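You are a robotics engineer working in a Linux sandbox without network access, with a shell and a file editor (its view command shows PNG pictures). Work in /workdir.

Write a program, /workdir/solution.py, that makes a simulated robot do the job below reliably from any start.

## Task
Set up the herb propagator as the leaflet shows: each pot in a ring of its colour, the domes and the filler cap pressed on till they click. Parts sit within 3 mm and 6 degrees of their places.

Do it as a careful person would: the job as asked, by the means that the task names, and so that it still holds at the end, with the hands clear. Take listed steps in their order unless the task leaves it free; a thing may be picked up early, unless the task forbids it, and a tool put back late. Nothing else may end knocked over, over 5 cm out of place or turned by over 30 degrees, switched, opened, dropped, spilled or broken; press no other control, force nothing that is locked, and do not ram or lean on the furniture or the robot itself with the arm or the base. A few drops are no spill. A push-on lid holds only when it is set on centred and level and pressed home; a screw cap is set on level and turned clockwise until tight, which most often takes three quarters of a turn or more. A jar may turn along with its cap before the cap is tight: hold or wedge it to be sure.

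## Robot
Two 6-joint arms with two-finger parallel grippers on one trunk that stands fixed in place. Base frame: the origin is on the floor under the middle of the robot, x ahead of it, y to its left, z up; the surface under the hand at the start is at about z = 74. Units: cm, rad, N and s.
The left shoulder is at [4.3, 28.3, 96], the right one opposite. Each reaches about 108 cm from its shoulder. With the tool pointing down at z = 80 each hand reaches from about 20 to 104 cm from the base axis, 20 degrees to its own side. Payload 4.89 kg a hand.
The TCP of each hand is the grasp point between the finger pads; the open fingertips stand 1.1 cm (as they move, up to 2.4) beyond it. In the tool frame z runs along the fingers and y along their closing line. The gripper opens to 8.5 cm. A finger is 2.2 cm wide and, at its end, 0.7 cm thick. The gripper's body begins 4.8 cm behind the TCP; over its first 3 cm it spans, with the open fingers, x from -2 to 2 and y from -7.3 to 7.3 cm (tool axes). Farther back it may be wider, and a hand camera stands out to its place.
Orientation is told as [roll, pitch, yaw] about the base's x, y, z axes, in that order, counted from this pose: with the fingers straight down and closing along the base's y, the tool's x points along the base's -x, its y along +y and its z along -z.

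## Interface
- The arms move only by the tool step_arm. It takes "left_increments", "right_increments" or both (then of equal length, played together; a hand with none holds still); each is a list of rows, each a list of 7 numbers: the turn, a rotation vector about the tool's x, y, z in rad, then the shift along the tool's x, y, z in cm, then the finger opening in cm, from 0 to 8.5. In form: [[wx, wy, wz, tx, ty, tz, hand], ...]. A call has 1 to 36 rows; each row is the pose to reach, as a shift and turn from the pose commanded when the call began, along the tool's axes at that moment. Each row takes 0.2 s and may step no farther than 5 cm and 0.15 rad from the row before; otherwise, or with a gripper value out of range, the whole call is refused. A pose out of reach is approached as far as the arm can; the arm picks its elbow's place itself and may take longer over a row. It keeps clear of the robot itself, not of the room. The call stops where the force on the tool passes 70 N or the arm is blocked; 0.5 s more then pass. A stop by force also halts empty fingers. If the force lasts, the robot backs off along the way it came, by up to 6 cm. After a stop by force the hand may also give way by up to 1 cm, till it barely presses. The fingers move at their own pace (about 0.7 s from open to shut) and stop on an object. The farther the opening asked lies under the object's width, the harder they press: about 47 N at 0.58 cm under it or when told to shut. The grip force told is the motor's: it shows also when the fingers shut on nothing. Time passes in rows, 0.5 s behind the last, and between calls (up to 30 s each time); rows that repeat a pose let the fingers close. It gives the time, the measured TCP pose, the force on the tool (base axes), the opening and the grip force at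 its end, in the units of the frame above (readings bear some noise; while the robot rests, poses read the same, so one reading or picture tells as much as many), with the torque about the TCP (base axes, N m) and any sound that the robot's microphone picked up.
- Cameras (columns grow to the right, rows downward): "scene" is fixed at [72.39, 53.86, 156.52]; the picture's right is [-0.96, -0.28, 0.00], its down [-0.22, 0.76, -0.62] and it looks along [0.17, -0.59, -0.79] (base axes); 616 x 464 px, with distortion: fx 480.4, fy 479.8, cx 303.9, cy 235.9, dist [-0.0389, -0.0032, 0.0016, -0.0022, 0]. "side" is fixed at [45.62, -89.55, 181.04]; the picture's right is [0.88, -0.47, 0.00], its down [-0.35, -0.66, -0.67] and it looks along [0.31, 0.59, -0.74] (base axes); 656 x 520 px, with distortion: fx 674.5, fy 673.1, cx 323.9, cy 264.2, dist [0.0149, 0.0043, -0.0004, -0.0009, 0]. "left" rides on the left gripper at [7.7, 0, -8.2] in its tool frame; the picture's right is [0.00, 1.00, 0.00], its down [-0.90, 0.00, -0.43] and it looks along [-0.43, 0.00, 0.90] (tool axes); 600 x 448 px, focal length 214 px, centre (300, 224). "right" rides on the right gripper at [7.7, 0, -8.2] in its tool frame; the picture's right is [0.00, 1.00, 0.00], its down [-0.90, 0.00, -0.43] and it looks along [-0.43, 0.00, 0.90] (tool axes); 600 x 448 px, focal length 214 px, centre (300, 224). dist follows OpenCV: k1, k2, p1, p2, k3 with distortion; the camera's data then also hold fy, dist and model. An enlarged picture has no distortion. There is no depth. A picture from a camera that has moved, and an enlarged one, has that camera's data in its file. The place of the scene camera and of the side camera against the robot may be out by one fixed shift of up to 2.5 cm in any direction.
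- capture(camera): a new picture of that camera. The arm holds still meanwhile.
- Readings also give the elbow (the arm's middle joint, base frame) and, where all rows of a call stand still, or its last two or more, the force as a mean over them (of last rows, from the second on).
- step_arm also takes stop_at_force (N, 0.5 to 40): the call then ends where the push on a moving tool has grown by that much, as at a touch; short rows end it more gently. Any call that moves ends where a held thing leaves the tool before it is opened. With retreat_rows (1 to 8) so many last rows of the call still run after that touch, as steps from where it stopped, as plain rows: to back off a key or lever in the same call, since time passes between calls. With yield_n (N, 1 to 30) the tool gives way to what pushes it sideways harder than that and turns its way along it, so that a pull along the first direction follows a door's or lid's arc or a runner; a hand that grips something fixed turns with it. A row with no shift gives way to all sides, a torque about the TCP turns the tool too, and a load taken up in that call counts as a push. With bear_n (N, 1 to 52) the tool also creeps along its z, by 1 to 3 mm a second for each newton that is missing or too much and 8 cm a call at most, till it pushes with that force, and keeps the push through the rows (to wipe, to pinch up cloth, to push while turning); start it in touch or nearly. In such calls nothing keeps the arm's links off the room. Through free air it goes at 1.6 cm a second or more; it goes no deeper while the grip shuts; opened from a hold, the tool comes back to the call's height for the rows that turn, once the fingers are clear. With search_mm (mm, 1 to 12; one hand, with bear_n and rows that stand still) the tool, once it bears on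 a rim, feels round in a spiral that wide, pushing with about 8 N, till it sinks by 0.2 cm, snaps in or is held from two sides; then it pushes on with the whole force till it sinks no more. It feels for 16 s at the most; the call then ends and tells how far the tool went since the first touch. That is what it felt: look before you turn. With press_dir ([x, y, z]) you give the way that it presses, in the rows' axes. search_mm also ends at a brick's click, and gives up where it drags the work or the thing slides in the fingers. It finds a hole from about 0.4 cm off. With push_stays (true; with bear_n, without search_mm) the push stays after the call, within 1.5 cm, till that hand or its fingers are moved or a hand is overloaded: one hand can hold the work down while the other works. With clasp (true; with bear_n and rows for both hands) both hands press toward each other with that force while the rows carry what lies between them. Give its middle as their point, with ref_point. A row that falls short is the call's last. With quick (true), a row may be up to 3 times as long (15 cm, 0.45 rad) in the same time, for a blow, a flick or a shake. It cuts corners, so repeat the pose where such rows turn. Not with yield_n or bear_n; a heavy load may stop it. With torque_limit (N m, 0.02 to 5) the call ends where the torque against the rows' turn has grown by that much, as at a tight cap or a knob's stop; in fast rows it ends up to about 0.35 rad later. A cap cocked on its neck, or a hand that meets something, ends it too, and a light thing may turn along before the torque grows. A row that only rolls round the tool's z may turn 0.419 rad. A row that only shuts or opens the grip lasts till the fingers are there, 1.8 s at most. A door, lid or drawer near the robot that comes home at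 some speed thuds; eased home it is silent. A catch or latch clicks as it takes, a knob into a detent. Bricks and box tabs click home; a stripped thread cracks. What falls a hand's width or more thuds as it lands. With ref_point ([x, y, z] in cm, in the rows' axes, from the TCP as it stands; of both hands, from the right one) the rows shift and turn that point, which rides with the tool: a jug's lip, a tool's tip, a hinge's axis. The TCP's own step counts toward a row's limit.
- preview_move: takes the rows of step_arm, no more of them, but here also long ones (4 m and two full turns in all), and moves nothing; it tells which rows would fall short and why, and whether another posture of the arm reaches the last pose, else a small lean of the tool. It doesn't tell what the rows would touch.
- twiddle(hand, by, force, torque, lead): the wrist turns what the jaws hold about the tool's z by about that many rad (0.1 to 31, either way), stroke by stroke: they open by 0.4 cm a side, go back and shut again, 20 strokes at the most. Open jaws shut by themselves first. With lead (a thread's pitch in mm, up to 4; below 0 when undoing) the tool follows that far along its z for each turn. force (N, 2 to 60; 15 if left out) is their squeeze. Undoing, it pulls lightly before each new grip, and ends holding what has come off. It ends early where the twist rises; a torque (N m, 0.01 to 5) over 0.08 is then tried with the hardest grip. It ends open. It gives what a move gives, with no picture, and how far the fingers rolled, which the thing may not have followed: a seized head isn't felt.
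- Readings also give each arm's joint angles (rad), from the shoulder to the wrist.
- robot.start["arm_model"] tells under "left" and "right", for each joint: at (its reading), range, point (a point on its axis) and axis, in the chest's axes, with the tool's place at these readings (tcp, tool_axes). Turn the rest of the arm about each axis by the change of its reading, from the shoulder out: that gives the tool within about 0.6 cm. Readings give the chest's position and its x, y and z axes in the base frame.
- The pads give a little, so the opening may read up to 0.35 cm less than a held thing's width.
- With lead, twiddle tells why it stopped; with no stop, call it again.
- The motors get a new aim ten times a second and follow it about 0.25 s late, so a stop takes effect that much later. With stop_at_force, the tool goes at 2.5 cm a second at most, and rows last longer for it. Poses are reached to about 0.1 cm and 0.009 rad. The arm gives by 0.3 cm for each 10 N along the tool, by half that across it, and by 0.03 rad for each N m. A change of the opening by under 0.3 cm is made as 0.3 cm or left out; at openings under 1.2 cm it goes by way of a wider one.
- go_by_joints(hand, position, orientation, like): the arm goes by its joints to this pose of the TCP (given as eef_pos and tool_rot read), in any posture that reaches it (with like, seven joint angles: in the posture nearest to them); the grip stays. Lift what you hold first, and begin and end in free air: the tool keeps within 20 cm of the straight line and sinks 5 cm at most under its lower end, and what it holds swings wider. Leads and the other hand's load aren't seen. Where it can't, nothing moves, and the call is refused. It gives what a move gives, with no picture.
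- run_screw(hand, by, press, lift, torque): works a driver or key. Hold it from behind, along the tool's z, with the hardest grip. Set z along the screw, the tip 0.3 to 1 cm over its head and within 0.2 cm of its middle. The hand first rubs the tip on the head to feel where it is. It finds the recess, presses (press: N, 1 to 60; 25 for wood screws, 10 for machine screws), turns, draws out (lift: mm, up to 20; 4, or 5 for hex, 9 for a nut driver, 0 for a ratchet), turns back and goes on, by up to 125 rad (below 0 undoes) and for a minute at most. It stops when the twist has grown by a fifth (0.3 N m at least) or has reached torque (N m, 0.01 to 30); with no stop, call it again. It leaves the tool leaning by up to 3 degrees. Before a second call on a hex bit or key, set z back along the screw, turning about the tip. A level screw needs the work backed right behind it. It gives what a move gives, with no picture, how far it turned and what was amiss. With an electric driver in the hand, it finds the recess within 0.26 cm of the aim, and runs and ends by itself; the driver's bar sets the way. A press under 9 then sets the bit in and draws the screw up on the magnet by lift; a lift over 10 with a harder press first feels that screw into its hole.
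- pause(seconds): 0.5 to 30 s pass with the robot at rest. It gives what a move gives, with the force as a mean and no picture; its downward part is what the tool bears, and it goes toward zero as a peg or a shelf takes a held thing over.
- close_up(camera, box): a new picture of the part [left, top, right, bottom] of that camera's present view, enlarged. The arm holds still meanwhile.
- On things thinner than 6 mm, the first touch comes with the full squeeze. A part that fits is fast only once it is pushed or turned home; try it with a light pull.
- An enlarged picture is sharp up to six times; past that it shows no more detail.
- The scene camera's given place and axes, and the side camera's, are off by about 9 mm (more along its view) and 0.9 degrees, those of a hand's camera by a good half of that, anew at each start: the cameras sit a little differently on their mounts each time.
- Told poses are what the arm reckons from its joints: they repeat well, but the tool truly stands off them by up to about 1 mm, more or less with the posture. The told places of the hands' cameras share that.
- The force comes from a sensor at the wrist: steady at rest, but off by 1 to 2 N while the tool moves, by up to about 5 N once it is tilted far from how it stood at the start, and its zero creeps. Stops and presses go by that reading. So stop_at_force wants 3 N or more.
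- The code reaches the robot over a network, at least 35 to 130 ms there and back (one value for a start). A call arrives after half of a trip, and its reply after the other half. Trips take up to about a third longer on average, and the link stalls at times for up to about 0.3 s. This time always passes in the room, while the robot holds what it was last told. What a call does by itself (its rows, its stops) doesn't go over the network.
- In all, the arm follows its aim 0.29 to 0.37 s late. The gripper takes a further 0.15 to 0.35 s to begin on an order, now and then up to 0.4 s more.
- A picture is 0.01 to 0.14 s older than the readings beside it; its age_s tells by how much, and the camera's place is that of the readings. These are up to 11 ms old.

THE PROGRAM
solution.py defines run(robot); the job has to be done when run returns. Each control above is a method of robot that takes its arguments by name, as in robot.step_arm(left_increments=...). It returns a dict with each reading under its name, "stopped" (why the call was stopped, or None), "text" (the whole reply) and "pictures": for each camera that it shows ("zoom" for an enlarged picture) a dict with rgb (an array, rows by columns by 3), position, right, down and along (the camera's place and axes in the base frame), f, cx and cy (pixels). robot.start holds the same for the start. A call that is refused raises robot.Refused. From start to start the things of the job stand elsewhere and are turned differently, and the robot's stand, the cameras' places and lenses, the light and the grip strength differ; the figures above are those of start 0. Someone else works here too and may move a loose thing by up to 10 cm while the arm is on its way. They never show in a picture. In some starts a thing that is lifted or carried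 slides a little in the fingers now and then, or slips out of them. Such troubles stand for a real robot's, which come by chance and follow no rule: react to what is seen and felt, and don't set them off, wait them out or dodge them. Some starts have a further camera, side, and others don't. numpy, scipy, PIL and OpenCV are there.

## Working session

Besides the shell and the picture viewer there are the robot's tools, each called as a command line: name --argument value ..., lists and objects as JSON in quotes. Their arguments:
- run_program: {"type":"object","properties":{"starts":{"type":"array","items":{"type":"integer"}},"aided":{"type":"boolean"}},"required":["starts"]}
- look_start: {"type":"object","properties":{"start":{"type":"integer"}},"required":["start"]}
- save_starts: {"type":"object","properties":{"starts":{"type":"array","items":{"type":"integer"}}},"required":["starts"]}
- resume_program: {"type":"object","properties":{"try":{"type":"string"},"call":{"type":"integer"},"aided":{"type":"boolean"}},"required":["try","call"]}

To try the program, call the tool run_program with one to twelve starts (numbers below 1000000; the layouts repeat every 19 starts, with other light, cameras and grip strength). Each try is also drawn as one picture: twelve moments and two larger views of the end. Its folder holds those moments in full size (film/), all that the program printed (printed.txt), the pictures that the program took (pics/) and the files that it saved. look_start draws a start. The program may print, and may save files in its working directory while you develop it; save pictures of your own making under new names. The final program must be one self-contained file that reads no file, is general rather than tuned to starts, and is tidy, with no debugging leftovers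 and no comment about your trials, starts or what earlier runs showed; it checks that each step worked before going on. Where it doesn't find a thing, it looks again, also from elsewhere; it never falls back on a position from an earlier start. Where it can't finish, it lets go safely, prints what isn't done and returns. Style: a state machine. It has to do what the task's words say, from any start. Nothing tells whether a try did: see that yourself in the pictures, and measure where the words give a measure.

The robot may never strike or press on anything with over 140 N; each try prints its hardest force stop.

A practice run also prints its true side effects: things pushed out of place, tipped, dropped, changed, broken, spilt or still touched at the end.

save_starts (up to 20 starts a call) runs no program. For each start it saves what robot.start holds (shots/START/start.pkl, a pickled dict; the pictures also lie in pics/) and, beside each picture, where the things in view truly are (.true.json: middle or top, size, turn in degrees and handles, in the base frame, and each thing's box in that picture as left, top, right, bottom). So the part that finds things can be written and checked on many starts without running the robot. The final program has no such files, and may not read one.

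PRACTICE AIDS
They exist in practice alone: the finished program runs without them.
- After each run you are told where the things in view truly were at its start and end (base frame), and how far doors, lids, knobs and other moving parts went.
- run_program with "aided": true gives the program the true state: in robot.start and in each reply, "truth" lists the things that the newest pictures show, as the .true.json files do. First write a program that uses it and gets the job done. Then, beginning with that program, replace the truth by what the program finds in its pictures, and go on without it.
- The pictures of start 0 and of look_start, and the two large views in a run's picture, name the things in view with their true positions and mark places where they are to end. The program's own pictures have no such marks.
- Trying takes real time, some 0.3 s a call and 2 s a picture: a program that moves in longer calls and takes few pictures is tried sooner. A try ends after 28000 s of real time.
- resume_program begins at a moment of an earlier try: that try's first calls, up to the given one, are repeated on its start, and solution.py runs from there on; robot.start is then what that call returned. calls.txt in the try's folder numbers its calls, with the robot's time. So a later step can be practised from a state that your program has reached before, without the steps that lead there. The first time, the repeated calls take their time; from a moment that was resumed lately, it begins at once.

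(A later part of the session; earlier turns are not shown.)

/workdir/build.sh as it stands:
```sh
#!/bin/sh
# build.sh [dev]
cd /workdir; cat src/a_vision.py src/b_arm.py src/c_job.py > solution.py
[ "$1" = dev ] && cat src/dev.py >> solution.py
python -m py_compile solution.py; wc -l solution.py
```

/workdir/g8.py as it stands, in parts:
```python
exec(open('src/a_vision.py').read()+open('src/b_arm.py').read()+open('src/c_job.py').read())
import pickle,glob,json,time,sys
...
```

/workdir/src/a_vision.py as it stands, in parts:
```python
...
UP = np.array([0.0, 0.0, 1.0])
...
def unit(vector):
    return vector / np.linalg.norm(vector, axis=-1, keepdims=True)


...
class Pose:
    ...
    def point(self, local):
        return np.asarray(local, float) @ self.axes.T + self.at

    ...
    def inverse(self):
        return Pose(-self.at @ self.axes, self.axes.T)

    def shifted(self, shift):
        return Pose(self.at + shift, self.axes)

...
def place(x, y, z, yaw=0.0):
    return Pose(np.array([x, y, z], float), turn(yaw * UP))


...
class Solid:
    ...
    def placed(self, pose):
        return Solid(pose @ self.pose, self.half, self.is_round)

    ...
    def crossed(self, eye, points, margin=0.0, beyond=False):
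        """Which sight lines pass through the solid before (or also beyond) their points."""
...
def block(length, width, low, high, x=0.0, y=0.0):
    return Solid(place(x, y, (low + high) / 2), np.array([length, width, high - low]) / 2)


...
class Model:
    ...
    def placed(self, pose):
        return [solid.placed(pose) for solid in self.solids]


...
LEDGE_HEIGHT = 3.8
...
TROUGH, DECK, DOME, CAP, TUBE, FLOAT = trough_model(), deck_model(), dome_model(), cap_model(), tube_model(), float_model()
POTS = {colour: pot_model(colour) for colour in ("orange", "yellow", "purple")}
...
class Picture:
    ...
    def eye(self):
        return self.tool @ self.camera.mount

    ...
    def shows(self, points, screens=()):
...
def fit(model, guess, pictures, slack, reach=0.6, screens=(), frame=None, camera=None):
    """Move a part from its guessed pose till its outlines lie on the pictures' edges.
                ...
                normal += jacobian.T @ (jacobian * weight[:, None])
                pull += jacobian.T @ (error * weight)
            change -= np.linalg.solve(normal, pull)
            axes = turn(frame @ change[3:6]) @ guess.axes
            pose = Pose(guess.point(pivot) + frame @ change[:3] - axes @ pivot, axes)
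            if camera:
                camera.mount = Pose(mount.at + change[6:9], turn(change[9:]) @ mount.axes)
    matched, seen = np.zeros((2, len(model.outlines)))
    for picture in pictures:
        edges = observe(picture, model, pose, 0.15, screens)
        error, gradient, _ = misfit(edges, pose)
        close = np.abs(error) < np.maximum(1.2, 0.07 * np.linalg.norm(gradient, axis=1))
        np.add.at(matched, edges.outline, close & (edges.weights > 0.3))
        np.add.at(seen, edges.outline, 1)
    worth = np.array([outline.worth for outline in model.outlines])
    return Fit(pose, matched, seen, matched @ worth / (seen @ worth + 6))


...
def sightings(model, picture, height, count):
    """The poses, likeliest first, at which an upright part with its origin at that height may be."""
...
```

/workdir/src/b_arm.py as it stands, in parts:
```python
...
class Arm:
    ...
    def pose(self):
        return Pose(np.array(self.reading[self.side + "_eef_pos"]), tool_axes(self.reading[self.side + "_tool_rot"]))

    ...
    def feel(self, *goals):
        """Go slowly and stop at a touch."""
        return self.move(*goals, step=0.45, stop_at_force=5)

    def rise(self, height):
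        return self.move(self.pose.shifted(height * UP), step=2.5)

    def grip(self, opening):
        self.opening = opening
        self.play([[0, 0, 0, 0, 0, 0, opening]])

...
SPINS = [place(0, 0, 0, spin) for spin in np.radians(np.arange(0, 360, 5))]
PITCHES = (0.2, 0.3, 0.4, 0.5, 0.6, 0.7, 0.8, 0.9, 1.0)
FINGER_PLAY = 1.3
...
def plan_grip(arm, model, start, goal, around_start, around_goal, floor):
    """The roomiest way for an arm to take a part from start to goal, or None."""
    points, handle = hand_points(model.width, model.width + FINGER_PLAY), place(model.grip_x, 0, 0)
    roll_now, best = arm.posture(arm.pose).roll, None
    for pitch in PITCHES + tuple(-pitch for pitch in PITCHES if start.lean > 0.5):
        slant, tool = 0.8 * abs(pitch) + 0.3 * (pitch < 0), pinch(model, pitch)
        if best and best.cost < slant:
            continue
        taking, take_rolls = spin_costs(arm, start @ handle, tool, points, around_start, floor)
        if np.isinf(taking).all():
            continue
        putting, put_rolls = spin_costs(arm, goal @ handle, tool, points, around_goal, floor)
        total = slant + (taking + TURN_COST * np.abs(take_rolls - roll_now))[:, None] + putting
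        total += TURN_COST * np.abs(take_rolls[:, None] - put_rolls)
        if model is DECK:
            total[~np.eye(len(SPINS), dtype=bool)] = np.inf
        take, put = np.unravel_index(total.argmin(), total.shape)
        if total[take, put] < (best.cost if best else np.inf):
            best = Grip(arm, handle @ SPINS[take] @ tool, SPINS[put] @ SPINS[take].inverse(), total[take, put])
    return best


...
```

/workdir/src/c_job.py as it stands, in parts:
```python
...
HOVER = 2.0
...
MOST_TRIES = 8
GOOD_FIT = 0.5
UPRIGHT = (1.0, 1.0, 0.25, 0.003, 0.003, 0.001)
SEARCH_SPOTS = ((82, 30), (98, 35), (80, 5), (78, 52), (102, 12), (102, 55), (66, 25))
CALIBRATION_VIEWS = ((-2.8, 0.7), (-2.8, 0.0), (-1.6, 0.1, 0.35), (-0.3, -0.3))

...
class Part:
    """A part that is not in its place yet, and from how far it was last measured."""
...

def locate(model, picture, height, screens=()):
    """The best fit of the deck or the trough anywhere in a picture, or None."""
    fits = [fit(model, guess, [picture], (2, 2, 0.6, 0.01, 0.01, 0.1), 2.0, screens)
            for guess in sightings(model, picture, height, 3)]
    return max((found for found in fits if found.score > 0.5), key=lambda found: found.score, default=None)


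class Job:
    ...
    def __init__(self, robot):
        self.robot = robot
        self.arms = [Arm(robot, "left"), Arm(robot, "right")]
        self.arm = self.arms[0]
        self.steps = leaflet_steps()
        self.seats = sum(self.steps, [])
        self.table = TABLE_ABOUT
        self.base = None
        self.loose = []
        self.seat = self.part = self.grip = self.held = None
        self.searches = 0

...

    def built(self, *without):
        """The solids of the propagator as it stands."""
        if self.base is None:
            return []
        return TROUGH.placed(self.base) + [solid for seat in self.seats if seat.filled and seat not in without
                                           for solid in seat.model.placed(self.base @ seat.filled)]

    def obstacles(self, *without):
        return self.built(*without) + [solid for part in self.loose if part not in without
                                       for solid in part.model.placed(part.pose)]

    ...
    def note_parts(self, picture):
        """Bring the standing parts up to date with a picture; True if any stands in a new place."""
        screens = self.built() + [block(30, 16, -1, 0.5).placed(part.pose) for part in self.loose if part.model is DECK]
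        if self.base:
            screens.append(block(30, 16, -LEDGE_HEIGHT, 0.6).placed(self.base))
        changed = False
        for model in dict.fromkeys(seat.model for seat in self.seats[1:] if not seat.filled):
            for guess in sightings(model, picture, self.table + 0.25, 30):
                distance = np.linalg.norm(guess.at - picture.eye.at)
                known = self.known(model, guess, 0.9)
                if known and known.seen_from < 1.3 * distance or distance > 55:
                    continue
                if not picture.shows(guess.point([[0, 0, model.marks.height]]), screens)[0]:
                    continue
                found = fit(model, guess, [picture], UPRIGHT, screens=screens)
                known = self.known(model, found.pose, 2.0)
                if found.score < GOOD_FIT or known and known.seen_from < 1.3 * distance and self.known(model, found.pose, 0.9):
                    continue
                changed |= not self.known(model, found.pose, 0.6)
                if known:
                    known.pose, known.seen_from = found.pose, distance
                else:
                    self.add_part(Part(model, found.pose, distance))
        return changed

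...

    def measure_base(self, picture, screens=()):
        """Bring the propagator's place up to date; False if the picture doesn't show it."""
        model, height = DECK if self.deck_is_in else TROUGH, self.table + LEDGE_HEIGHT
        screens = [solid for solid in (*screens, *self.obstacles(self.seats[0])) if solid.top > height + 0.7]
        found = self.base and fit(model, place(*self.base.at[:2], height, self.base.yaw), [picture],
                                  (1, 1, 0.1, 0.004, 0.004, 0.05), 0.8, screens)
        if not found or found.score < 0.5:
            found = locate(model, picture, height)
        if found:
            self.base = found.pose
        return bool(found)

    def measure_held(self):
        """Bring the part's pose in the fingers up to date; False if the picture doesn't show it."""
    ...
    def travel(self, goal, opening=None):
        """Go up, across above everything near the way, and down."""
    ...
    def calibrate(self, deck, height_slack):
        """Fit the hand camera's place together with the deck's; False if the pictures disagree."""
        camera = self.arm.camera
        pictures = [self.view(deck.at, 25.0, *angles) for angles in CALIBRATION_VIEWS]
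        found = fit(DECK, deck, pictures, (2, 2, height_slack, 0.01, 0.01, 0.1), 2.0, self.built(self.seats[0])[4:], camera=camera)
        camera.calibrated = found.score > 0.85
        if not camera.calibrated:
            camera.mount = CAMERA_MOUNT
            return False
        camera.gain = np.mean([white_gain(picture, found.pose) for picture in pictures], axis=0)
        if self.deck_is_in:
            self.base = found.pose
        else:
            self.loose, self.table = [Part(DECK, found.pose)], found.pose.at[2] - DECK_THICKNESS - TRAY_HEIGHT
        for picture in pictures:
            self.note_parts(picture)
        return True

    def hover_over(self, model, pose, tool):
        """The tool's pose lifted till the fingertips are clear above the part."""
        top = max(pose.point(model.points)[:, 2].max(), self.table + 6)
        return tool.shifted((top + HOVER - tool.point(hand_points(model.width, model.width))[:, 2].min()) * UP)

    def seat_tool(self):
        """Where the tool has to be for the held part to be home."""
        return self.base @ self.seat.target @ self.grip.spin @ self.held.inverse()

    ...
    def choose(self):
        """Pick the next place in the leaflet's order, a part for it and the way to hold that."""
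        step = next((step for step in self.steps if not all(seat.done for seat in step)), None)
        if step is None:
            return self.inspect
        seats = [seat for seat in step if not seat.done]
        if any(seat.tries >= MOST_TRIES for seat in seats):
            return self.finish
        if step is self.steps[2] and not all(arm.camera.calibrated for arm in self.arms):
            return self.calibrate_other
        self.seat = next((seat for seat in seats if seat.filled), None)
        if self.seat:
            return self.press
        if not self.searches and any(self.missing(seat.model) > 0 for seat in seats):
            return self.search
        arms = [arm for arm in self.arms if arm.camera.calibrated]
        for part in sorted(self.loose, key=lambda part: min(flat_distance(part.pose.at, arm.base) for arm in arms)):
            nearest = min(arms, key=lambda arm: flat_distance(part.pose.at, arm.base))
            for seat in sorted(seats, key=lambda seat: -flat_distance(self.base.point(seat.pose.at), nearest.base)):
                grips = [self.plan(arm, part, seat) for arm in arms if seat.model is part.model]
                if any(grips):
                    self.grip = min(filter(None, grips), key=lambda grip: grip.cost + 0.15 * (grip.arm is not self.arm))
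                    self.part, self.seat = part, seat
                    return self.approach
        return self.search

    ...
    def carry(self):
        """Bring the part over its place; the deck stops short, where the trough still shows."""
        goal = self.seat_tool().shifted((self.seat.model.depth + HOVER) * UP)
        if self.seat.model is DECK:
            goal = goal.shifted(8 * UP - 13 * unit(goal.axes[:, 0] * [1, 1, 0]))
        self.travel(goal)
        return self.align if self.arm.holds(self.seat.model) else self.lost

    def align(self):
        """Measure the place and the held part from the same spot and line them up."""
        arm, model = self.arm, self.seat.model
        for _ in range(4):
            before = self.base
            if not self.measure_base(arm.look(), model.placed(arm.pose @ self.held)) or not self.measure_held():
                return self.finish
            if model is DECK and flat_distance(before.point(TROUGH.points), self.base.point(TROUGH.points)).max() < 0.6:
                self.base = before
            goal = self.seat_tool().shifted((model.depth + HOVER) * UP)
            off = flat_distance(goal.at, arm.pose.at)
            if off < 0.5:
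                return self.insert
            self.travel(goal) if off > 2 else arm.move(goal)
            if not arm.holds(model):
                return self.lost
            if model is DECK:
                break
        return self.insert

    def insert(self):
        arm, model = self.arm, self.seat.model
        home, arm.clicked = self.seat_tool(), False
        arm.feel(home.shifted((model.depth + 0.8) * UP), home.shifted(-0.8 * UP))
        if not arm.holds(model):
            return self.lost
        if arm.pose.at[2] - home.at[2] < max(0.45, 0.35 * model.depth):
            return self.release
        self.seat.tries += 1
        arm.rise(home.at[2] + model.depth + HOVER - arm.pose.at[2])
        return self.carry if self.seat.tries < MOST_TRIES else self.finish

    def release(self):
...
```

View /workdir/start0/pics/000_scene.png

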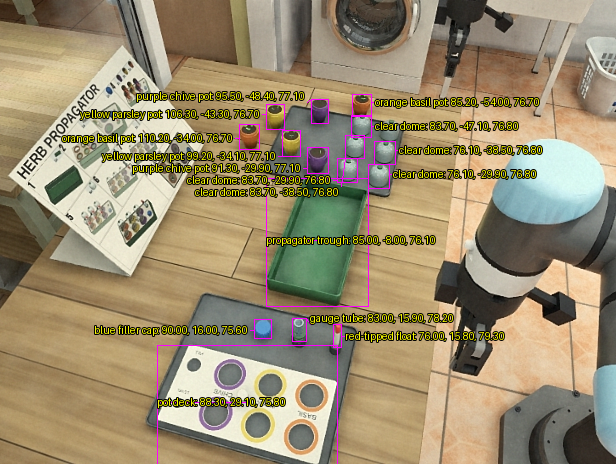

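```bash
cd /workdir && python - <<'E'
import re
def sub(path, a, b, n=1):
    s=open(path).read(); assert s.count(a)>=1, a; assert n==0 or s.count(a)==n,(s.count(a),a); open(path,'w').write(s.replace(a,b))
B='src/b_arm.py'; C='src/c_job.py'; A='src/a_vision.py'
sub(B,'''        if model is DECK:
            total[~np.eye(len(SPINS), dtype=bool)] = np.inf
''','''        if model is DECK:
            total[~np.diag(CAMERA_BEYOND_DECK)] = np.inf
''')
sub(B,'''PITCHES = (''','''CAMERA_BEYOND_DECK = np.array([abs(spin.yaw + np.pi / 2) < 0.45 for spin in SPINS])
PITCHES = (''')
sub(C,'''            goal = goal.shifted(8 * UP - 13 * unit(goal.axes[:, 0] * [1, 1, 0]))''','''            goal = goal.shifted(8 * UP - 13 * self.base.axes[:, 1])''')
sub(C,'''        screens = self.built() + [block(30, 16, -1, 0.5).placed(part.pose) for part in self.loose if part.model is DECK]
        if self.base:
            screens.append(block(30, 16, -LEDGE_HEIGHT, 0.6).placed(self.base))
        changed = False
''','''        propagator = block(30, 16, -LEDGE_HEIGHT, 0.6).placed(self.base)
        screens, changed = self.built() + [propagator], False
''')
sub(C,'''            for guess in sightings(model, picture, self.table + 0.25, 30):
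''','''            look_alikes = [] if model in (CAP, FLOAT) else [propagator, *self.built()]
            if model in POTS.values():
                look_alikes += [block(30, 16, -1, 0.5).placed(part.pose) for part in self.loose if part.model is DECK]
            for guess in sightings(model, picture, self.table + 0.25, 30):
''')
sub(C,'''                if not picture.shows(guess.point([[0, 0, model.marks.height]]), screens)[0]:
                    continue
''','''                mark = guess.point([[0, 0, model.marks.height]])
                if not picture.shows(mark, screens)[0] or any(solid.crossed(picture.eye.at, mark, beyond=True)[0] for solid in look_alikes):
                    continue
''')
sub(C,'''                if found.score < GOOD_FIT or known''','''                if found.score < (GOOD_FIT if known else SURE_FIT) or known''')
sub(C,'GOOD_FIT = 0.5\n','GOOD_FIT, SURE_FIT = 0.5, 0.6\n')
sub(C,'''        for picture in pictures:
            self.note_parts(picture)
        return True
''','''        self.unread += pictures
        return True
''')
sub(C,'''        self.loose = []
''','''        self.loose, self.unread = [], []
''')
sub(C,'''        step = next((step for step in self.steps if not all(seat.done for seat in step)), None)
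''','''        while self.unread:
            self.note_parts(self.unread.pop(0))
        step = next((step for step in self.steps if not all(seat.done for seat in step)), None)
''')
sub(C,'''2.0, self.built(self.seats[0])[4:], camera=camera)''','''2.0, self.fitted(self.base), camera=camera)''')
sub(C,'''    def built(self, *without):
        """The solids of the propagator as it stands."""
        if self.base is None:
            return []
        return TROUGH.placed(self.base) + [solid for seat in self.seats if seat.filled and seat not in without
                                           for solid in seat.model.placed(self.base @ seat.filled)]
''','''    def fitted(self, base, *without):
        """The solids of the parts that are in the deck, were that at base."""
        return [solid for seat in self.seats[1:] if seat.filled and seat not in without
                for solid in seat.model.placed(base @ seat.filled)]

    def built(self, *without):
        """The solids of the propagator as it stands."""
        if self.base is None:
            return []
        return TROUGH.placed(self.base) + DECK.placed(self.base) * self.deck_is_in + self.fitted(self.base, *without)
''')
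sub(C,'''def locate(model, picture, height, screens=()):
    """The best fit of the deck or the trough anywhere in a picture, or None."""
    fits = [fit(model, guess, [picture], (2, 2, 0.6, 0.01, 0.01, 0.1), 2.0, screens)
''','''def locate(model, picture, height, screens=lambda pose: ()):
    """The best fit of the deck or the trough anywhere in a picture, or None."""
    fits = [fit(model, guess, [picture], (2, 2, 0.6, 0.01, 0.01, 0.1), 2.0, screens(guess))
''')
sub(C,'''    def measure_base(self, picture, screens=()):''','''    def measure_base(self, picture, in_front=()):''')
sub(C,'''        screens = [solid for solid in (*screens, *self.obstacles(self.seats[0])) if solid.top > height + 0.7]
        found = self.base and fit(model, place(*self.base.at[:2], height, self.base.yaw), [picture],
                                  (1, 1, 0.1, 0.004, 0.004, 0.05), 0.8, screens)
        if not found or found.score < 0.5:
            found = locate(model, picture, height)
''','''        standing = [solid for part in self.loose for solid in part.model.placed(part.pose)]

        def screens(base):
            return [solid for solid in (*in_front, *standing, *self.fitted(base)) if solid.top > height + 0.7]

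        found = fit(model, place(*self.base.at[:2], height, self.base.yaw), [picture],
                    (1, 1, 0.1, 0.004, 0.004, 0.05), 0.8, screens(self.base))
        if found.score < GOOD_FIT:
            found = locate(model, picture, height, screens)
''')
sub(C,'''not self.measure_held():
                return self.finish''','''not self.measure_held():
                return self.put_back''')
sub(C,'''        return self.carry if self.seat.tries < MOST_TRIES else self.finish
''','''        return self.carry if self.seat.tries < MOST_TRIES else self.put_back

    def put_back(self):
        """Set the held part down where it stood."""
        arm, model = self.arm, self.seat.model
        home = self.part.pose @ self.held.inverse()
        self.travel(home.shifted((2 + HOVER) * UP))
        arm.feel(home.shifted(-0.3 * UP))
        self.let_go()
        self.loose.append(self.part)
        return self.find_base
''')
sub(C,'''        arm, model = self.arm, self.seat.model
        self.part = Part(model, arm.pose @ self.held)
        arm.grip(model.width + FINGER_PLAY)
        self.held = None
        arm.rise(self.hover_over(model, self.part.pose, arm.pose).at[2] - arm.pose.at[2])
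        return self.check
''','''        self.let_go()
        return self.check
''')
sub(C,'''    def seat_tool(self):''','''    def let_go(self):
        arm, model = self.arm, self.seat.model
        self.part, self.held = Part(model, arm.pose @ self.held), None
        arm.grip(model.width + FINGER_PLAY)
        arm.rise(self.hover_over(model, self.part.pose, arm.pose).at[2] - arm.pose.at[2])

    def seat_tool(self):''')
sub(C,'((-2.8, 0.7), (-2.8, 0.0), (-1.6, 0.1, 0.35), (-0.3, -0.3))','((-2.8, 0.7), (-2.8, 0.0), (-1.6, 0.1, 0.35), (-0.3, -0.3), (1.4, 0.1, -0.35))')
E
cat g7.py | head -30; ./build.sh dev; python g8.py 2 | head -4;  python g8.py 5 | head -3
```

```text
exec(open('src/a_vision.py').read()+open('src/b_arm.py').read()+open('src/c_job.py').read())
import pickle,glob,json,time,sys
np.set_printoptions(precision=2,suppress=True,linewidth=190)
class Rb: pass
r=Rb(); r.start=pickle.load(open('shots/2/start.pkl','rb')); j=Job(r)
def cov(arm,D,views):
    rows=[]
    for v in views:
        p=arm.vantage(D,25.,*v); e=p@CAMERA_MOUNT; l=e.local(D); 
        print('   ',p.at,arm.angles(p),'roll %.2f'%arm.posture(p).roll,'uv',(300+214*l[0]/l[2]).round(),(224+214*l[1]/l[2]).round(),'d %.0f'%l[2])
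        rows.append(np.hstack([p.axes,-np.eye(3)])/.07)
    J=np.vstack(rows); return np.sqrt(np.diag(np.linalg.inv(J.T@J+np.eye(6)*.5)))
for arm,D in ((j.arms[0],[88.5,22,74.8]),(j.arms[1],[83,7,77.8]),(j.arms[1],[85,-13,77.8])):
    print(cov(arm,np.array(D),CALIBRATION_VIEWS))
1385 solution.py
== 2 [82.8  6.9 77.8]
deck       in the trough      l [88.3 43.9] cost 1.68 pitch 0.2 rolls 1.23 2.43 str 74.9 70.8 [7.36 9.  ] [5.24 9.  ] 1.1s
filler cap in FILL            l [90.  30.7] cost 2.28 pitch 0.2 rolls 2.35 1.13 str 70.8 78.9 [1.58 9.  ] [0.3 9. ] 1.3s
yellow pot e back yellow ring r [ 94.1 -38.9] cost 1.25 pitch 0.4 rolls 1.60 2.81 str 74.9 75.2 [6.1 9. ] [0.25 9.  ] 0.8s
== 5 [85.  -3.  77.8]
deck       in the trough      l [88.5 32.5] cost 1.71 pitch 0.2 rolls 1.47 2.65 str 74.4 76.6 [7.82 9.  ] [5.77 9.  ] 1.0s
filler cap in FILL            l [90.  19.3] cost 2.62 pitch 0.3 rolls 2.38 -2.01 str 71.4 79.2 [1.32 9.  ] [0.3 9. ] 1.1s
```

```bash
cd /workdir && python g7.py
```

```text
    [78.43 19.17 91.  ] [ 0.    0.7  -2.87] roll 2.74 uv 300.0 205.0 d 29
    [88.11 21.89 91.  ] [ 0.    0.   -2.87] roll 2.79 uv 300.0 191.0 d 25
    [82.94 20.66 91.  ] [ 0.35  0.1  -1.67] roll 1.57 uv 296.0 190.0 d 26
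    [84.51 23.54 91.  ] [ 0.   -0.3  -0.37] roll 0.32 uv 300.0 187.0 d 25
    [83.69 25.1  91.  ] [-0.35  0.1   1.33] roll -1.37 uv 304.0 190.0 d 26
[0.03 0.03 0.14 0.05 0.03 0.13]
    [75.26 -0.04 91.  ] [ 0.   0.7 -2.4] roll 2.79 uv 300.0 196.0 d 26
    [79.33  4.58 93.56] [ 0.   0.  -2.4] roll 2.81 uv 306.0 156.0 d 23
    [78.63  3.31 92.49] [ 0.35  0.1  -1.2 ] roll 1.61 uv 300.0 192.0 d 25
    [78.74  6.59 92.97] [ 0.  -0.3  0.1] roll 0.35 uv 300.0 192.0 d 25
    [77.31  7.62 92.49] [-0.35  0.1   1.8 ] roll -1.34 uv 300.0 192.0 d 25
[0.03 0.03 0.14 0.05 0.04 0.13]
    [ 75.94 -18.23  91.  ] [ 0.    0.7  -2.62] roll 2.76 uv 300.0 196.0 d 26
    [ 84.65 -13.2   93.56] [ 0.    0.   -2.62] roll 2.81 uv 300.0 192.0 d 25
    [ 79.94 -15.68  92.49] [ 0.35  0.1  -1.42] roll 1.59 uv 300.0 192.0 d 25
    [ 80.75 -12.5   92.97] [ 0.   -0.3  -0.12] roll 0.34 uv 300.0 192.0 d 25
    [ 79.58 -11.18  92.49] [-0.35  0.1   1.58] roll -1.34 uv 300.0 192.0 d 25
[0.03 0.03 0.14 0.05 0.03 0.13]
```

run_program --starts '[2,5,0]' --aided true

```text
start 2: the program ran to its end; ended at 536 s after 349 calls; force stops 0; side effects: none; picture: runs/008_start2/film.png
truly, at the start (base frame, cm): propagator trough middle [82.8, 6.9, 76.1], turned -92.0 degrees; gauge tube middle [83.0, 30.6, 78.2], turned -89.0 degrees; red-tipped float middle [76.0, 30.5, 79.3], turned -89.0 degrees; pot deck middle [88.3, 43.9, 75.8], turned 1.0 degrees; orange basil pot middle [102.3, -26.9, 77.1], turned 92.0 degrees; orange basil pot middle [111.3, -34.6, 76.7], turned -55.0 degrees; yellow parsley pot middle [94.1, -38.9, 76.7], turned 44.0 degrees; yellow parsley pot middle [98.9, -14.9, 77.1], turned -90.0 degrees; purple chive pot middle [109.8, -22.1, 76.7], turned -7.0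 degrees; purple chive pot middle [91.3, -14.9, 77.1], turned -90.0 degrees; clear dome middle [83.7, -14.9, 76.8], turned -90.0 degrees; clear dome middle [83.7, -23.5, 76.8], turned -90.0 degrees; blue filler cap middle [90.0, 30.7, 75.6], turned -89.0 degrees; clear dome middle [83.7, -32.1, 76.8], turned -90.0 degrees; clear dome middle [76.1, -14.9, 76.8], turned -90.0 degrees; clear dome middle [76.1, -23.5, 76.8], turned -90.0 degrees
truly, at the end (base frame, cm): propagator trough middle [82.9, 6.8, 76.1], turned -92.0 degrees; gauge tube middle [86.0, -5.2, 78.4], turned -161.0 degrees; red-tipped float middle [86.1, -5.1, 79.3], turned -121.0 degrees; pot deck middle [83.0, 6.7, 78.8], turned -92.0 degrees; orange basil pot middle [86.9, 16.9, 77.5], turned 124.0 degrees; orange basil pot middle [79.8, 17.2, 77.5], turned 7.0 degrees; yellow parsley pot middle [86.7, 9.3, 77.5], turned 71.0 degrees; yellow parsley pot middle [79.5, 9.6, 77.5], turned -85.0 degrees; purple chive pot middle [79.3, 2.0, 77.5], turned 9.0 degrees; purple chive pot middle [86.4, 1.8, 77.5], turned -73.0 degrees; clear dome middle [79.3, 2.0, 82.0], turned -78.0 degrees; clear dome middle [79.5, 9.6, 82.0], turned 158.0 degrees; blue filler cap middle [78.9, -4.9, 78.2], turned -106.0 degrees; clear dome middle [86.4, 1.8, 82.0], turned -15.0 degrees; clear dome middle [79.8, 17.2, 82.0], turned -71.0 degrees; clear dome middle [86.7, 9.3, 82.0], turned -66.0 degrees
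The propagator is set up.
states {'find_deck': 1, 'find_trough': 1, 'choose': 30, 'approach': 18, 'grasp': 16, 'carry': 16, 'align': 16, 'insert': 16, 'release': 16, 'check': 16, 'press': 7, 'calibrate_other': 1, 'search': 3, 'inspect': 1, 'finish': 1} sim 536 real 1007 calls 349

start 5: the program ran to its end; ended at 289 s after 239 calls; force stops 0; side effects: none; picture: runs/008_start5/film.png
truly, at the start (base frame, cm): propagator trough middle [85.0, -3.0, 76.1], turned -90.0 degrees; gauge tube middle [83.0, 19.3, 78.2], turned -90.0 degrees; red-tipped float middle [76.0, 19.3, 79.3], turned -90.0 degrees; pot deck middle [88.5, 32.5, 75.8], turned 0.0 degrees; orange basil pot middle [111.9, -46.1, 76.7], turned 177.0 degrees; orange basil pot middle [95.9, -32.6, 77.1], turned -80.0 degrees; yellow parsley pot middle [90.9, -40.3, 77.1], turned 5.0 degrees; yellow parsley pot middle [106.5, -36.1, 76.7], turned 80.0 degrees; purple chive pot middle [98.9, -42.1, 77.1], turned -90.0 degrees; purple chive pot middle [91.3, -24.9, 77.1], turned -90.0 degrees; clear dome middle [83.7, -24.9, 76.8], turned -90.0 degrees; clear dome middle [83.7, -33.5, 76.8], turned -90.0 degrees; blue filler cap middle [90.0, 19.3, 75.6], turned -90.0 degrees; clear dome middle [83.7, -42.1, 76.8], turned -90.0 degrees; clear dome middle [76.1, -24.9, 76.8], turned -90.0 degrees; clear dome middle [76.1, -33.5, 76.8], turned -90.0 degrees
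truly, at the end (base frame, cm): propagator trough middle [85.1, -3.0, 76.1], turned -90.0 degrees; gauge tube middle [83.0, 19.3, 78.2], turned -90.0 degrees; red-tipped float middle [76.0, 19.3, 79.3], turned -90.0 degrees; pot deck middle [85.1, -3.1, 78.8], turned -90.0 degrees; orange basil pot middle [111.9, -46.1, 76.7], turned 177.0 degrees; orange basil pot middle [95.9, -32.6, 77.1], turned -80.0 degrees; yellow parsley pot middle [88.6, -0.4, 77.5], turned 30.0 degrees; yellow parsley pot middle [106.5, -36.1, 76.7], turned 80.0 degrees; purple chive pot middle [98.9, -42.1, 77.1], turned -90.0 degrees; purple chive pot middle [88.6, -7.9, 77.5], turned -154.0 degrees; clear dome middle [83.7, -24.9, 76.8], turned -90.0 degrees; clear dome middle [83.7, -33.5, 76.8], turned -90.0 degrees; blue filler cap middle [81.5, -14.9, 78.2], turned -79.0 degrees; clear dome middle [83.7, -42.1, 76.8], turned -90.0 degrees; clear dome middle [76.1, -24.9, 76.8], turned -90.0 degrees; clear dome middle [76.1, -33.5, 76.8], turned -90.0 degrees
Not done: orange pot in the back orange ring; orange pot in the front orange ring; yellow pot in the front yellow ring; purple pot in the front purple ring; dome on the pot in the back orange ring; dome on the pot in the front orange ring; dome on the pot in the back yellow ring; dome on the pot in the front yellow ring; dome on the pot in the back purple ring; dome on the pot in the front purple ring; gauge tube in LEVEL; float in the gauge tube
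states {'find_deck': 1, 'find_trough': 1, 'choose': 10, 'approach': 20, 'grasp': 19, 'carry': 5, 'align': 5, 'insert': 5, 'release': 4, 'check': 4, 'press': 1, 'calibrate_other': 1, 'search': 2, 'finish': 1} sim 289 real 532 calls 239

start 0: the program ran to its end; ended at 104 s after 94 calls; force stops 0; side effects: none; picture: runs/008_start0/film.png
truly, at the start (base frame, cm): propagator trough middle [85.0, -8.0, 76.1], turned -90.0 degrees; gauge tube middle [83.0, 15.9, 78.2], turned -89.0 degrees; red-tipped float middle [76.0, 15.8, 79.3], turned -89.0 degrees; pot deck middle [88.3, 29.1, 75.8], turned 1.0 degrees; orange basil pot middle [110.2, -34.0, 76.7], turned -14.0 degrees; orange basil pot middle [85.2, -54.0, 76.7], turned -3.0 degrees; yellow parsley pot middle [106.3, -43.3, 76.7], turned -160.0 degrees; yellow parsley pot middle [99.2, -34.1, 77.1], turned -7.0 degrees; purple chive pot middle [95.5, -48.4, 77.1], turned 31.0 degrees; purple chive pot middle [91.3, -29.9, 77.1], turned -90.0 degrees; clear dome middle [83.7, -29.9, 76.8], turned -90.0 degrees; clear dome middle [83.7, -38.5, 76.8], turned -90.0 degrees; blue filler cap middle [90.0, 16.0, 75.6], turned -89.0 degrees; clear dome middle [83.7, -47.1, 76.8], turned -90.0 degrees; clear dome middle [76.1, -29.9, 76.8], turned -90.0 degrees; clear dome middle [76.1, -38.5, 76.8], turned -90.0 degrees
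truly, at the end (base frame, cm): propagator trough middle [85.0, -8.1, 76.1], turned -90.0 degrees; gauge tube middle [83.0, 15.9, 78.2], turned -89.0 degrees; red-tipped float middle [76.0, 15.8, 79.3], turned -89.0 degrees; pot deck middle [85.1, -8.2, 78.8], turned -90.0 degrees; orange basil pot middle [110.2, -34.0, 76.7], turned -14.0 degrees; orange basil pot middle [85.2, -54.0, 76.7], turned -3.0 degrees; yellow parsley pot middle [106.3, -43.3, 76.7], turned -160.0 degrees; yellow parsley pot middle [99.2, -34.1, 77.1], turned -7.0 degrees; purple chive pot middle [95.5, -48.4, 77.1], turned 31.0 degrees; purple chive pot middle [91.3, -29.9, 77.1], turned -90.0 degrees; clear dome middle [83.7, -29.9, 76.8], turned -90.0 degrees; clear dome middle [83.7, -38.5, 76.8], turned -90.0 degrees; blue filler cap middle [90.0, 16.0, 75.6], turned -89.0 degrees; clear dome middle [83.7, -47.1, 76.8], turned -90.0 degrees; clear dome middle [76.1, -29.9, 76.8], turned -90.0 degrees; clear dome middle [76.1, -38.5, 76.8], turned -90.0 degrees
Not done: filler cap in FILL; orange pot in the back orange ring; orange pot in the front orange ring; yellow pot in the back yellow ring; yellow pot in the front yellow ring; purple pot in the back purple ring; purple pot in the front purple ring; dome on the pot in the back orange ring; dome on the pot in the front orange ring; dome on the pot in the back yellow ring; dome on the pot in the front yellow ring; dome on the pot in the back purple ring; dome on the pot in the front purple ring; gauge tube in LEVEL; float in the gauge tube
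states {'find_deck': 1, 'find_trough': 1, 'choose': 2, 'approach': 9, 'grasp': 9, 'carry': 1, 'align': 1, 'insert': 1, 'release': 1, 'check': 1, 'finish': 1} sim 104 real 171 calls 94
```

```bash
cd /workdir; awk '/== check/{c++} c>=1' runs/008_start0/log.txt | cut -c1-220 | head -44
```

```text
== check call 34 t 58 real 94 ('deck', 'in the trough', 1)
      fit19 deck p14 s0.98 [85.07 -8.23 77.84] d [ 0.03 -0.06  0.04] ax(deg) [0.  0.1] yaw -89.99 ERR [-0.03 -0.02  0.09] tilt 0 yaw -90.0 
== choose call 35 t 58 real 95 ('deck', 'in the trough', 1)
== approach call 35 t 58 real 95 ('filler cap', 'in FILL', 0)
      grip left cost 3.73 pick [0.  0.4 1.4] put [0.   0.4  1.75] [90.3  15.63 73.83]
   #36 60s l 2rows [84.39 -9.08 86.58] [-0.01  0.3   2.97] F [-0.1, -0.3, -0.4] gap 3.28 0.0 
   #37 62s l 36rows [85.84 -2.36 86.63] [-0.    0.33 -2.11] F [-0.1, -0.1, -0.9] gap 4.49 0.1 ['left hand out of reach, approached as far as the arm can: row 10 (row 10: joint 3 at its end (1 is at the shou']
      fit20 dome p15 s0.25 [83.59 14.58 74.33] d [-0.16  0.33  0.04] ax(deg) [-0.  0.] [15  0]/[48 35] ERR [-0.11 44.48 -0.07] tilt 0 
      fit21 filler cap p16 s0.91 [90.01 16.1  74.18] d [-0.29  0.47  0.35] ax(deg) [-0. -0.] [64  0]/[64  0] ERR [ 0.01  0.1  -0.22] tilt 0 
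== grasp call 39 t 62 real 103 ('filler cap', 'in FILL', 0)
   #40 64s l 36rows [85.78 -2.06 86.52] [-0.    0.33 -2.07] F [-0.4, -0.3, -0.6] gap 4.49 0.0 ['left hand out of reach, approached as far as the arm can: row 2 (row 2: joint 3 at its end (1 is at the should']
      fit22 filler cap p17 s0.91 [90.   16.06 74.23] d [-0.01 -0.04  0.05] ax(deg) [ 0. -0.] [64  0]/[64  0] ERR [ 0.    0.06 -0.17] tilt 0 
   #42 65s l 2rows [85.71 -2.   84.68] [-0.    0.33 -2.07] F [-0.2, -0.3, -0.6] gap 4.49 0.2 
== approach call 42 t 65 real 107 ('filler cap', 'in FILL', 1)
      grip left cost 3.73 pick [-0.   0.4  1.4] put [0.   0.4  1.75] [90.01 16.1  74.18]
   #43 66s l 2rows [85.77 -2.05 86.54] [-0.    0.33 -2.07] F [-0.1, -0.4, -1.3] gap 4.49 0.0 
   #44 67s l 29rows [85.63 -1.58 86.48] [ 0.01  0.33 -2.  ] F [-0.2, -0.5, -0.9] gap 4.49 0.1 ['left hand out of reach, approached as far as the arm can: row 2 (row 2: joint 3 at its end (1 is at the should']
      fit23 dome p18 s0.29 [83.54 14.61 74.32] d [0.04 0.36 0.03] ax(deg) [0. 0.] [17  0]/[48 35] ERR [-0.16 44.51 -0.08] tilt 0 
      fit24 filler cap p19 s0.92 [90.   16.02 74.25] d [-0.01 -0.07  0.08] ax(deg) [-0. -0.] [66  0]/[66  0] ERR [ 0.    0.02 -0.15] tilt 0 
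== grasp call 46 t 67 real 111 ('filler cap', 'in FILL', 1)
   #47 69s l 36rows [85.52 -1.27 86.41] [ 0.01  0.33 -1.96] F [0.1, -0.2, -0.7] gap 4.49 0.0 ['left hand out of reach, approached as far as the arm can: row 2 (row 2: joint 3 at its end (1 is at the should']
      fit25 filler cap p20 s0.92 [89.99 16.02 74.25] d [-0.01 -0.01 -0.  ] ax(deg) [ 0. -0.] [67  0]/[67  0] ERR [-0.01  0.02 -0.15] tilt 0 
   #49 70s l 2rows [85.52 -1.24 84.64] [ 0.01  0.33 -1.96] F [-0.1, -0.2, -0.8] gap 4.49 0.0 
== approach call 49 t 70 real 115 ('filler cap', 'in FILL', 2)
      grip left cost 3.73 pick [-0.   0.4  1.4] put [0.   0.4  1.75] [90.   16.02 74.25]
   #50 71s l 2rows [85.56 -1.27 86.54] [ 0.01  0.33 -1.96] F [-0.6, -0.1, -0.7] gap 4.49 0.1 
   #51 72s l 28rows [85.43 -0.8  86.49] [ 0.01  0.33 -1.9 ] F [-0.3, -0.1, -0.8] gap 4.49 0.1 ['left hand out of reach, approached as far as the arm can: row 2 (row 2: joint 3 at its end (1 is at the should']
      fit26 dome p21 s0.29 [83.42 14.63 74.33] d [-0.08  0.38  0.04] ax(deg) [-0.  0.] [17  0]/[48 34] ERR [-0.28 44.53 -0.07] tilt 0 
      fit27 filler cap p22 s0.92 [90.   15.98 74.27] d [-0.   -0.04  0.02] ax(deg) [-0. -0.] [69  0]/[69  0] ERR [ 0.   -0.02 -0.13] tilt 0 
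== grasp call 53 t 72 real 119 ('filler cap', 'in FILL', 2)
   #54 74s l 36rows [85.36 -0.51 86.44] [ 0.02  0.33 -1.86] F [0.1, -0.4, -1.0] gap 4.49 0.0 ['left hand out of reach, approached as far as the arm can: row 2 (row 2: joint 3 at its end (1 is at the should']
      fit28 filler cap p23 s0.92 [90.02 15.98 74.29] d [ 0.02 -0.    0.02] ax(deg) [-0. -0.] [71  0]/[71  0] ERR [ 0.02 -0.02 -0.11] tilt 0 
   #56 75s l 2rows [85.35 -0.49 84.66] [ 0.02  0.33 -1.86] F [-0.3, -0.1, -0.3] gap 4.49 0.0 
== approach call 56 t 75 real 123 ('filler cap', 'in FILL', 3)
      grip left cost 3.73 pick [-0.   0.4  1.4] put [0.   0.4  1.75] [90.   15.98 74.27]
   #57 76s l 2rows [85.37 -0.5  86.59] [ 0.02  0.33 -1.86] F [-0.2, -0.4, -1.5] gap 4.49 0.1 
   #58 77s l 28rows [85.3  -0.05 86.49] [ 0.02  0.33 -1.8 ] F [-0.2, -0.3, -1.2] gap 4.49 0.0 ['left hand out of reach, approached as far as the arm can: row 2 (row 2: joint 3 at its end (1 is at the should']
      fit29 dome p24 s0.25 [83.31 14.67 74.32] d [0.06 0.42 0.03] ax(deg) [0. 0.] [15  0]/[48 34] ERR [-0.39 44.57 -0.08] tilt 0 
      fit30 float p24 s0.80 [75.95 15.76 74.32] d [-0.05  0.01  0.03] ax(deg) [0. 0.] [48 44]/[48 61] ERR [-0.05 -0.04 -0.03] tilt 0 
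      fit31 filler cap p25 s0.92 [90.02 15.97 74.31] d [ 0.02 -0.01  0.04] ax(deg) [-0. -0.] [72  0]/[72  0] ERR [ 0.02 -0.03 -0.09] tilt 0 
== grasp call 60 t 77 real 127 ('filler cap', 'in FILL', 3)
   #61 78s l 36rows [85.18  0.23 86.51] [ 0.03  0.33 -1.76] F [0.0, -0.1, -0.9] gap 4.49 0.1 ['left hand out of reach, approached as far as the arm can: row 2 (row 2: joint 3 at its end (1 is at the should']
      fit32 filler cap p26 s0.92 [90.02 15.95 74.31] d [-0.   -0.02 -0.  ] ax(deg) [-0. -0.] [72  0]/[72  0] ERR [ 0.02 -0.05 -0.09] tilt 0 
   #63 80s l 2rows [85.16  0.26 84.65] [ 0.02  0.33 -1.76] F [-0.6, -0.1, -0.4] gap 4.49 0.0 
```

View /workdir/runs/008_start2/film.png

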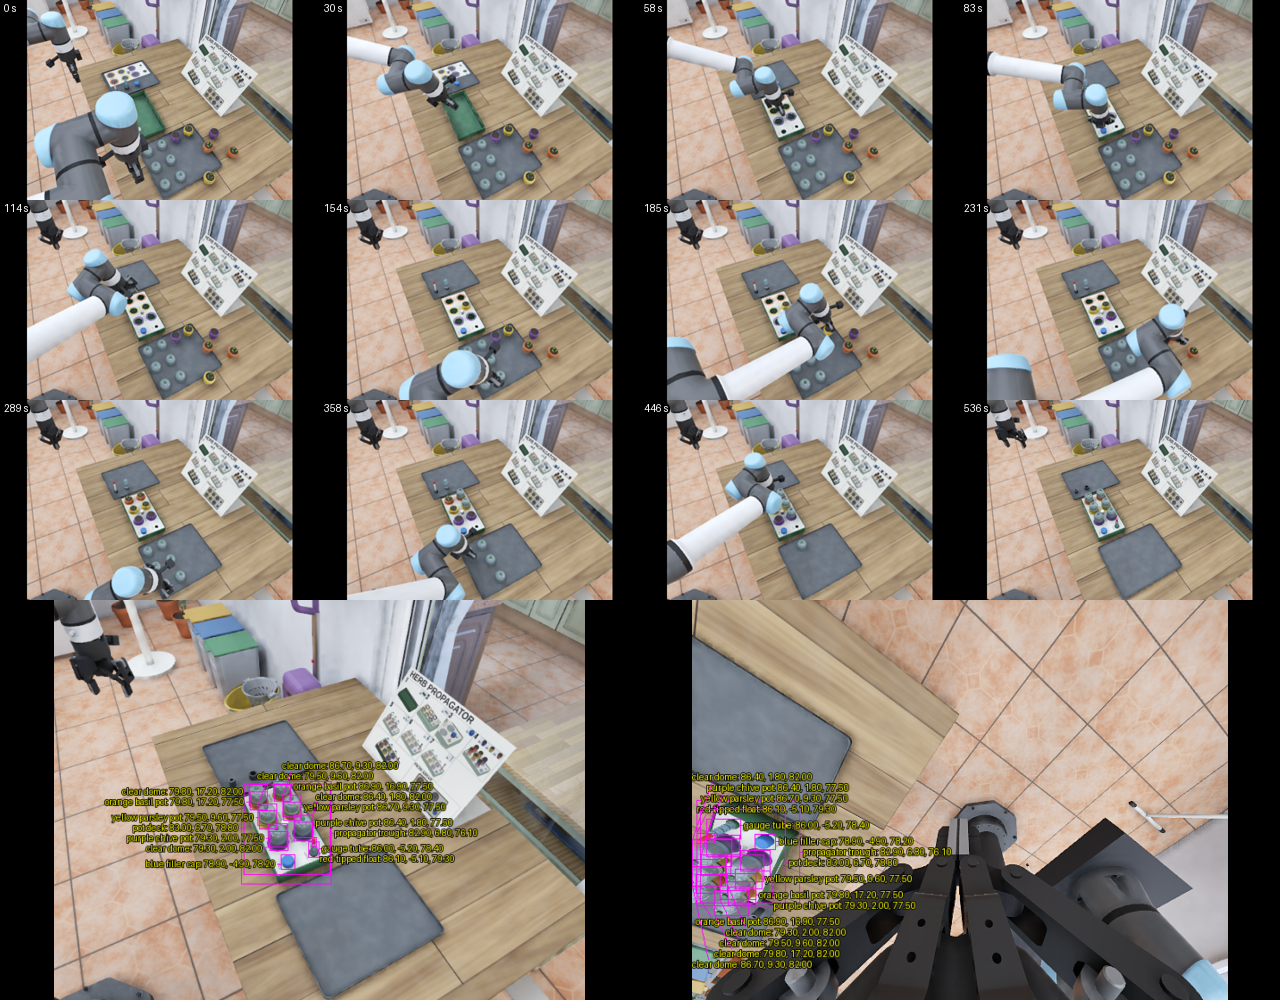

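```bash
cd /workdir && grep -n "^==" runs/008_start5/log.txt | awk '{print $1,$2,$4}' | tr '\n' ';' | cut -c1-1800; echo; grep -c "out of reach" runs/008_start*/log.txt
```

```text
1:== find_deck 0;11:== find_trough 13;20:== choose 20;33:== approach 20;37:== grasp 23;41:== carry 26;44:== align 28;48:== insert 31;50:== release 32;53:== check 34;55:== choose 35;56:== approach 35;62:== grasp 39;66:== approach 42;75:== grasp 46;79:== approach 49;85:== grasp 53;89:== approach 56;95:== grasp 60;99:== approach 63;106:== grasp 67;110:== approach 70;116:== grasp 74;120:== approach 77;126:== grasp 81;130:== carry 84;133:== align 86;136:== insert 88;138:== release 89;141:== check 91;144:== choose 93;145:== press 93;152:== choose 99;153:== calibrate_other 99;166:== choose 113;200:== search 113;217:== choose 116;218:== approach 116;228:== grasp 119;232:== carry 122;235:== align 124;238:== insert 126;240:== release 127;243:== check 129;246:== choose 131;247:== approach 131;252:== grasp 134;256:== approach 137;265:== choose 141;266:== search 141;280:== choose 143;281:== approach 143;289:== grasp 146;293:== carry 149;296:== align 151;310:== insert 164;313:== carry 166;316:== align 168;329:== insert 180;331:== release 181;334:== check 183;337:== choose 185;338:== approach 185;343:== grasp 188;347:== approach 191;353:== grasp 195;357:== approach 198;362:== grasp 202;366:== approach 205;371:== grasp 208;375:== approach 211;380:== grasp 215;384:== approach 218;391:== grasp 221;395:== approach 224;399:== grasp 227;403:== approach 230;410:== grasp 234;414:== finish 237;

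runs/008_start0/log.txt:17
runs/008_start2/log.txt:5
runs/008_start5/log.txt:43
```

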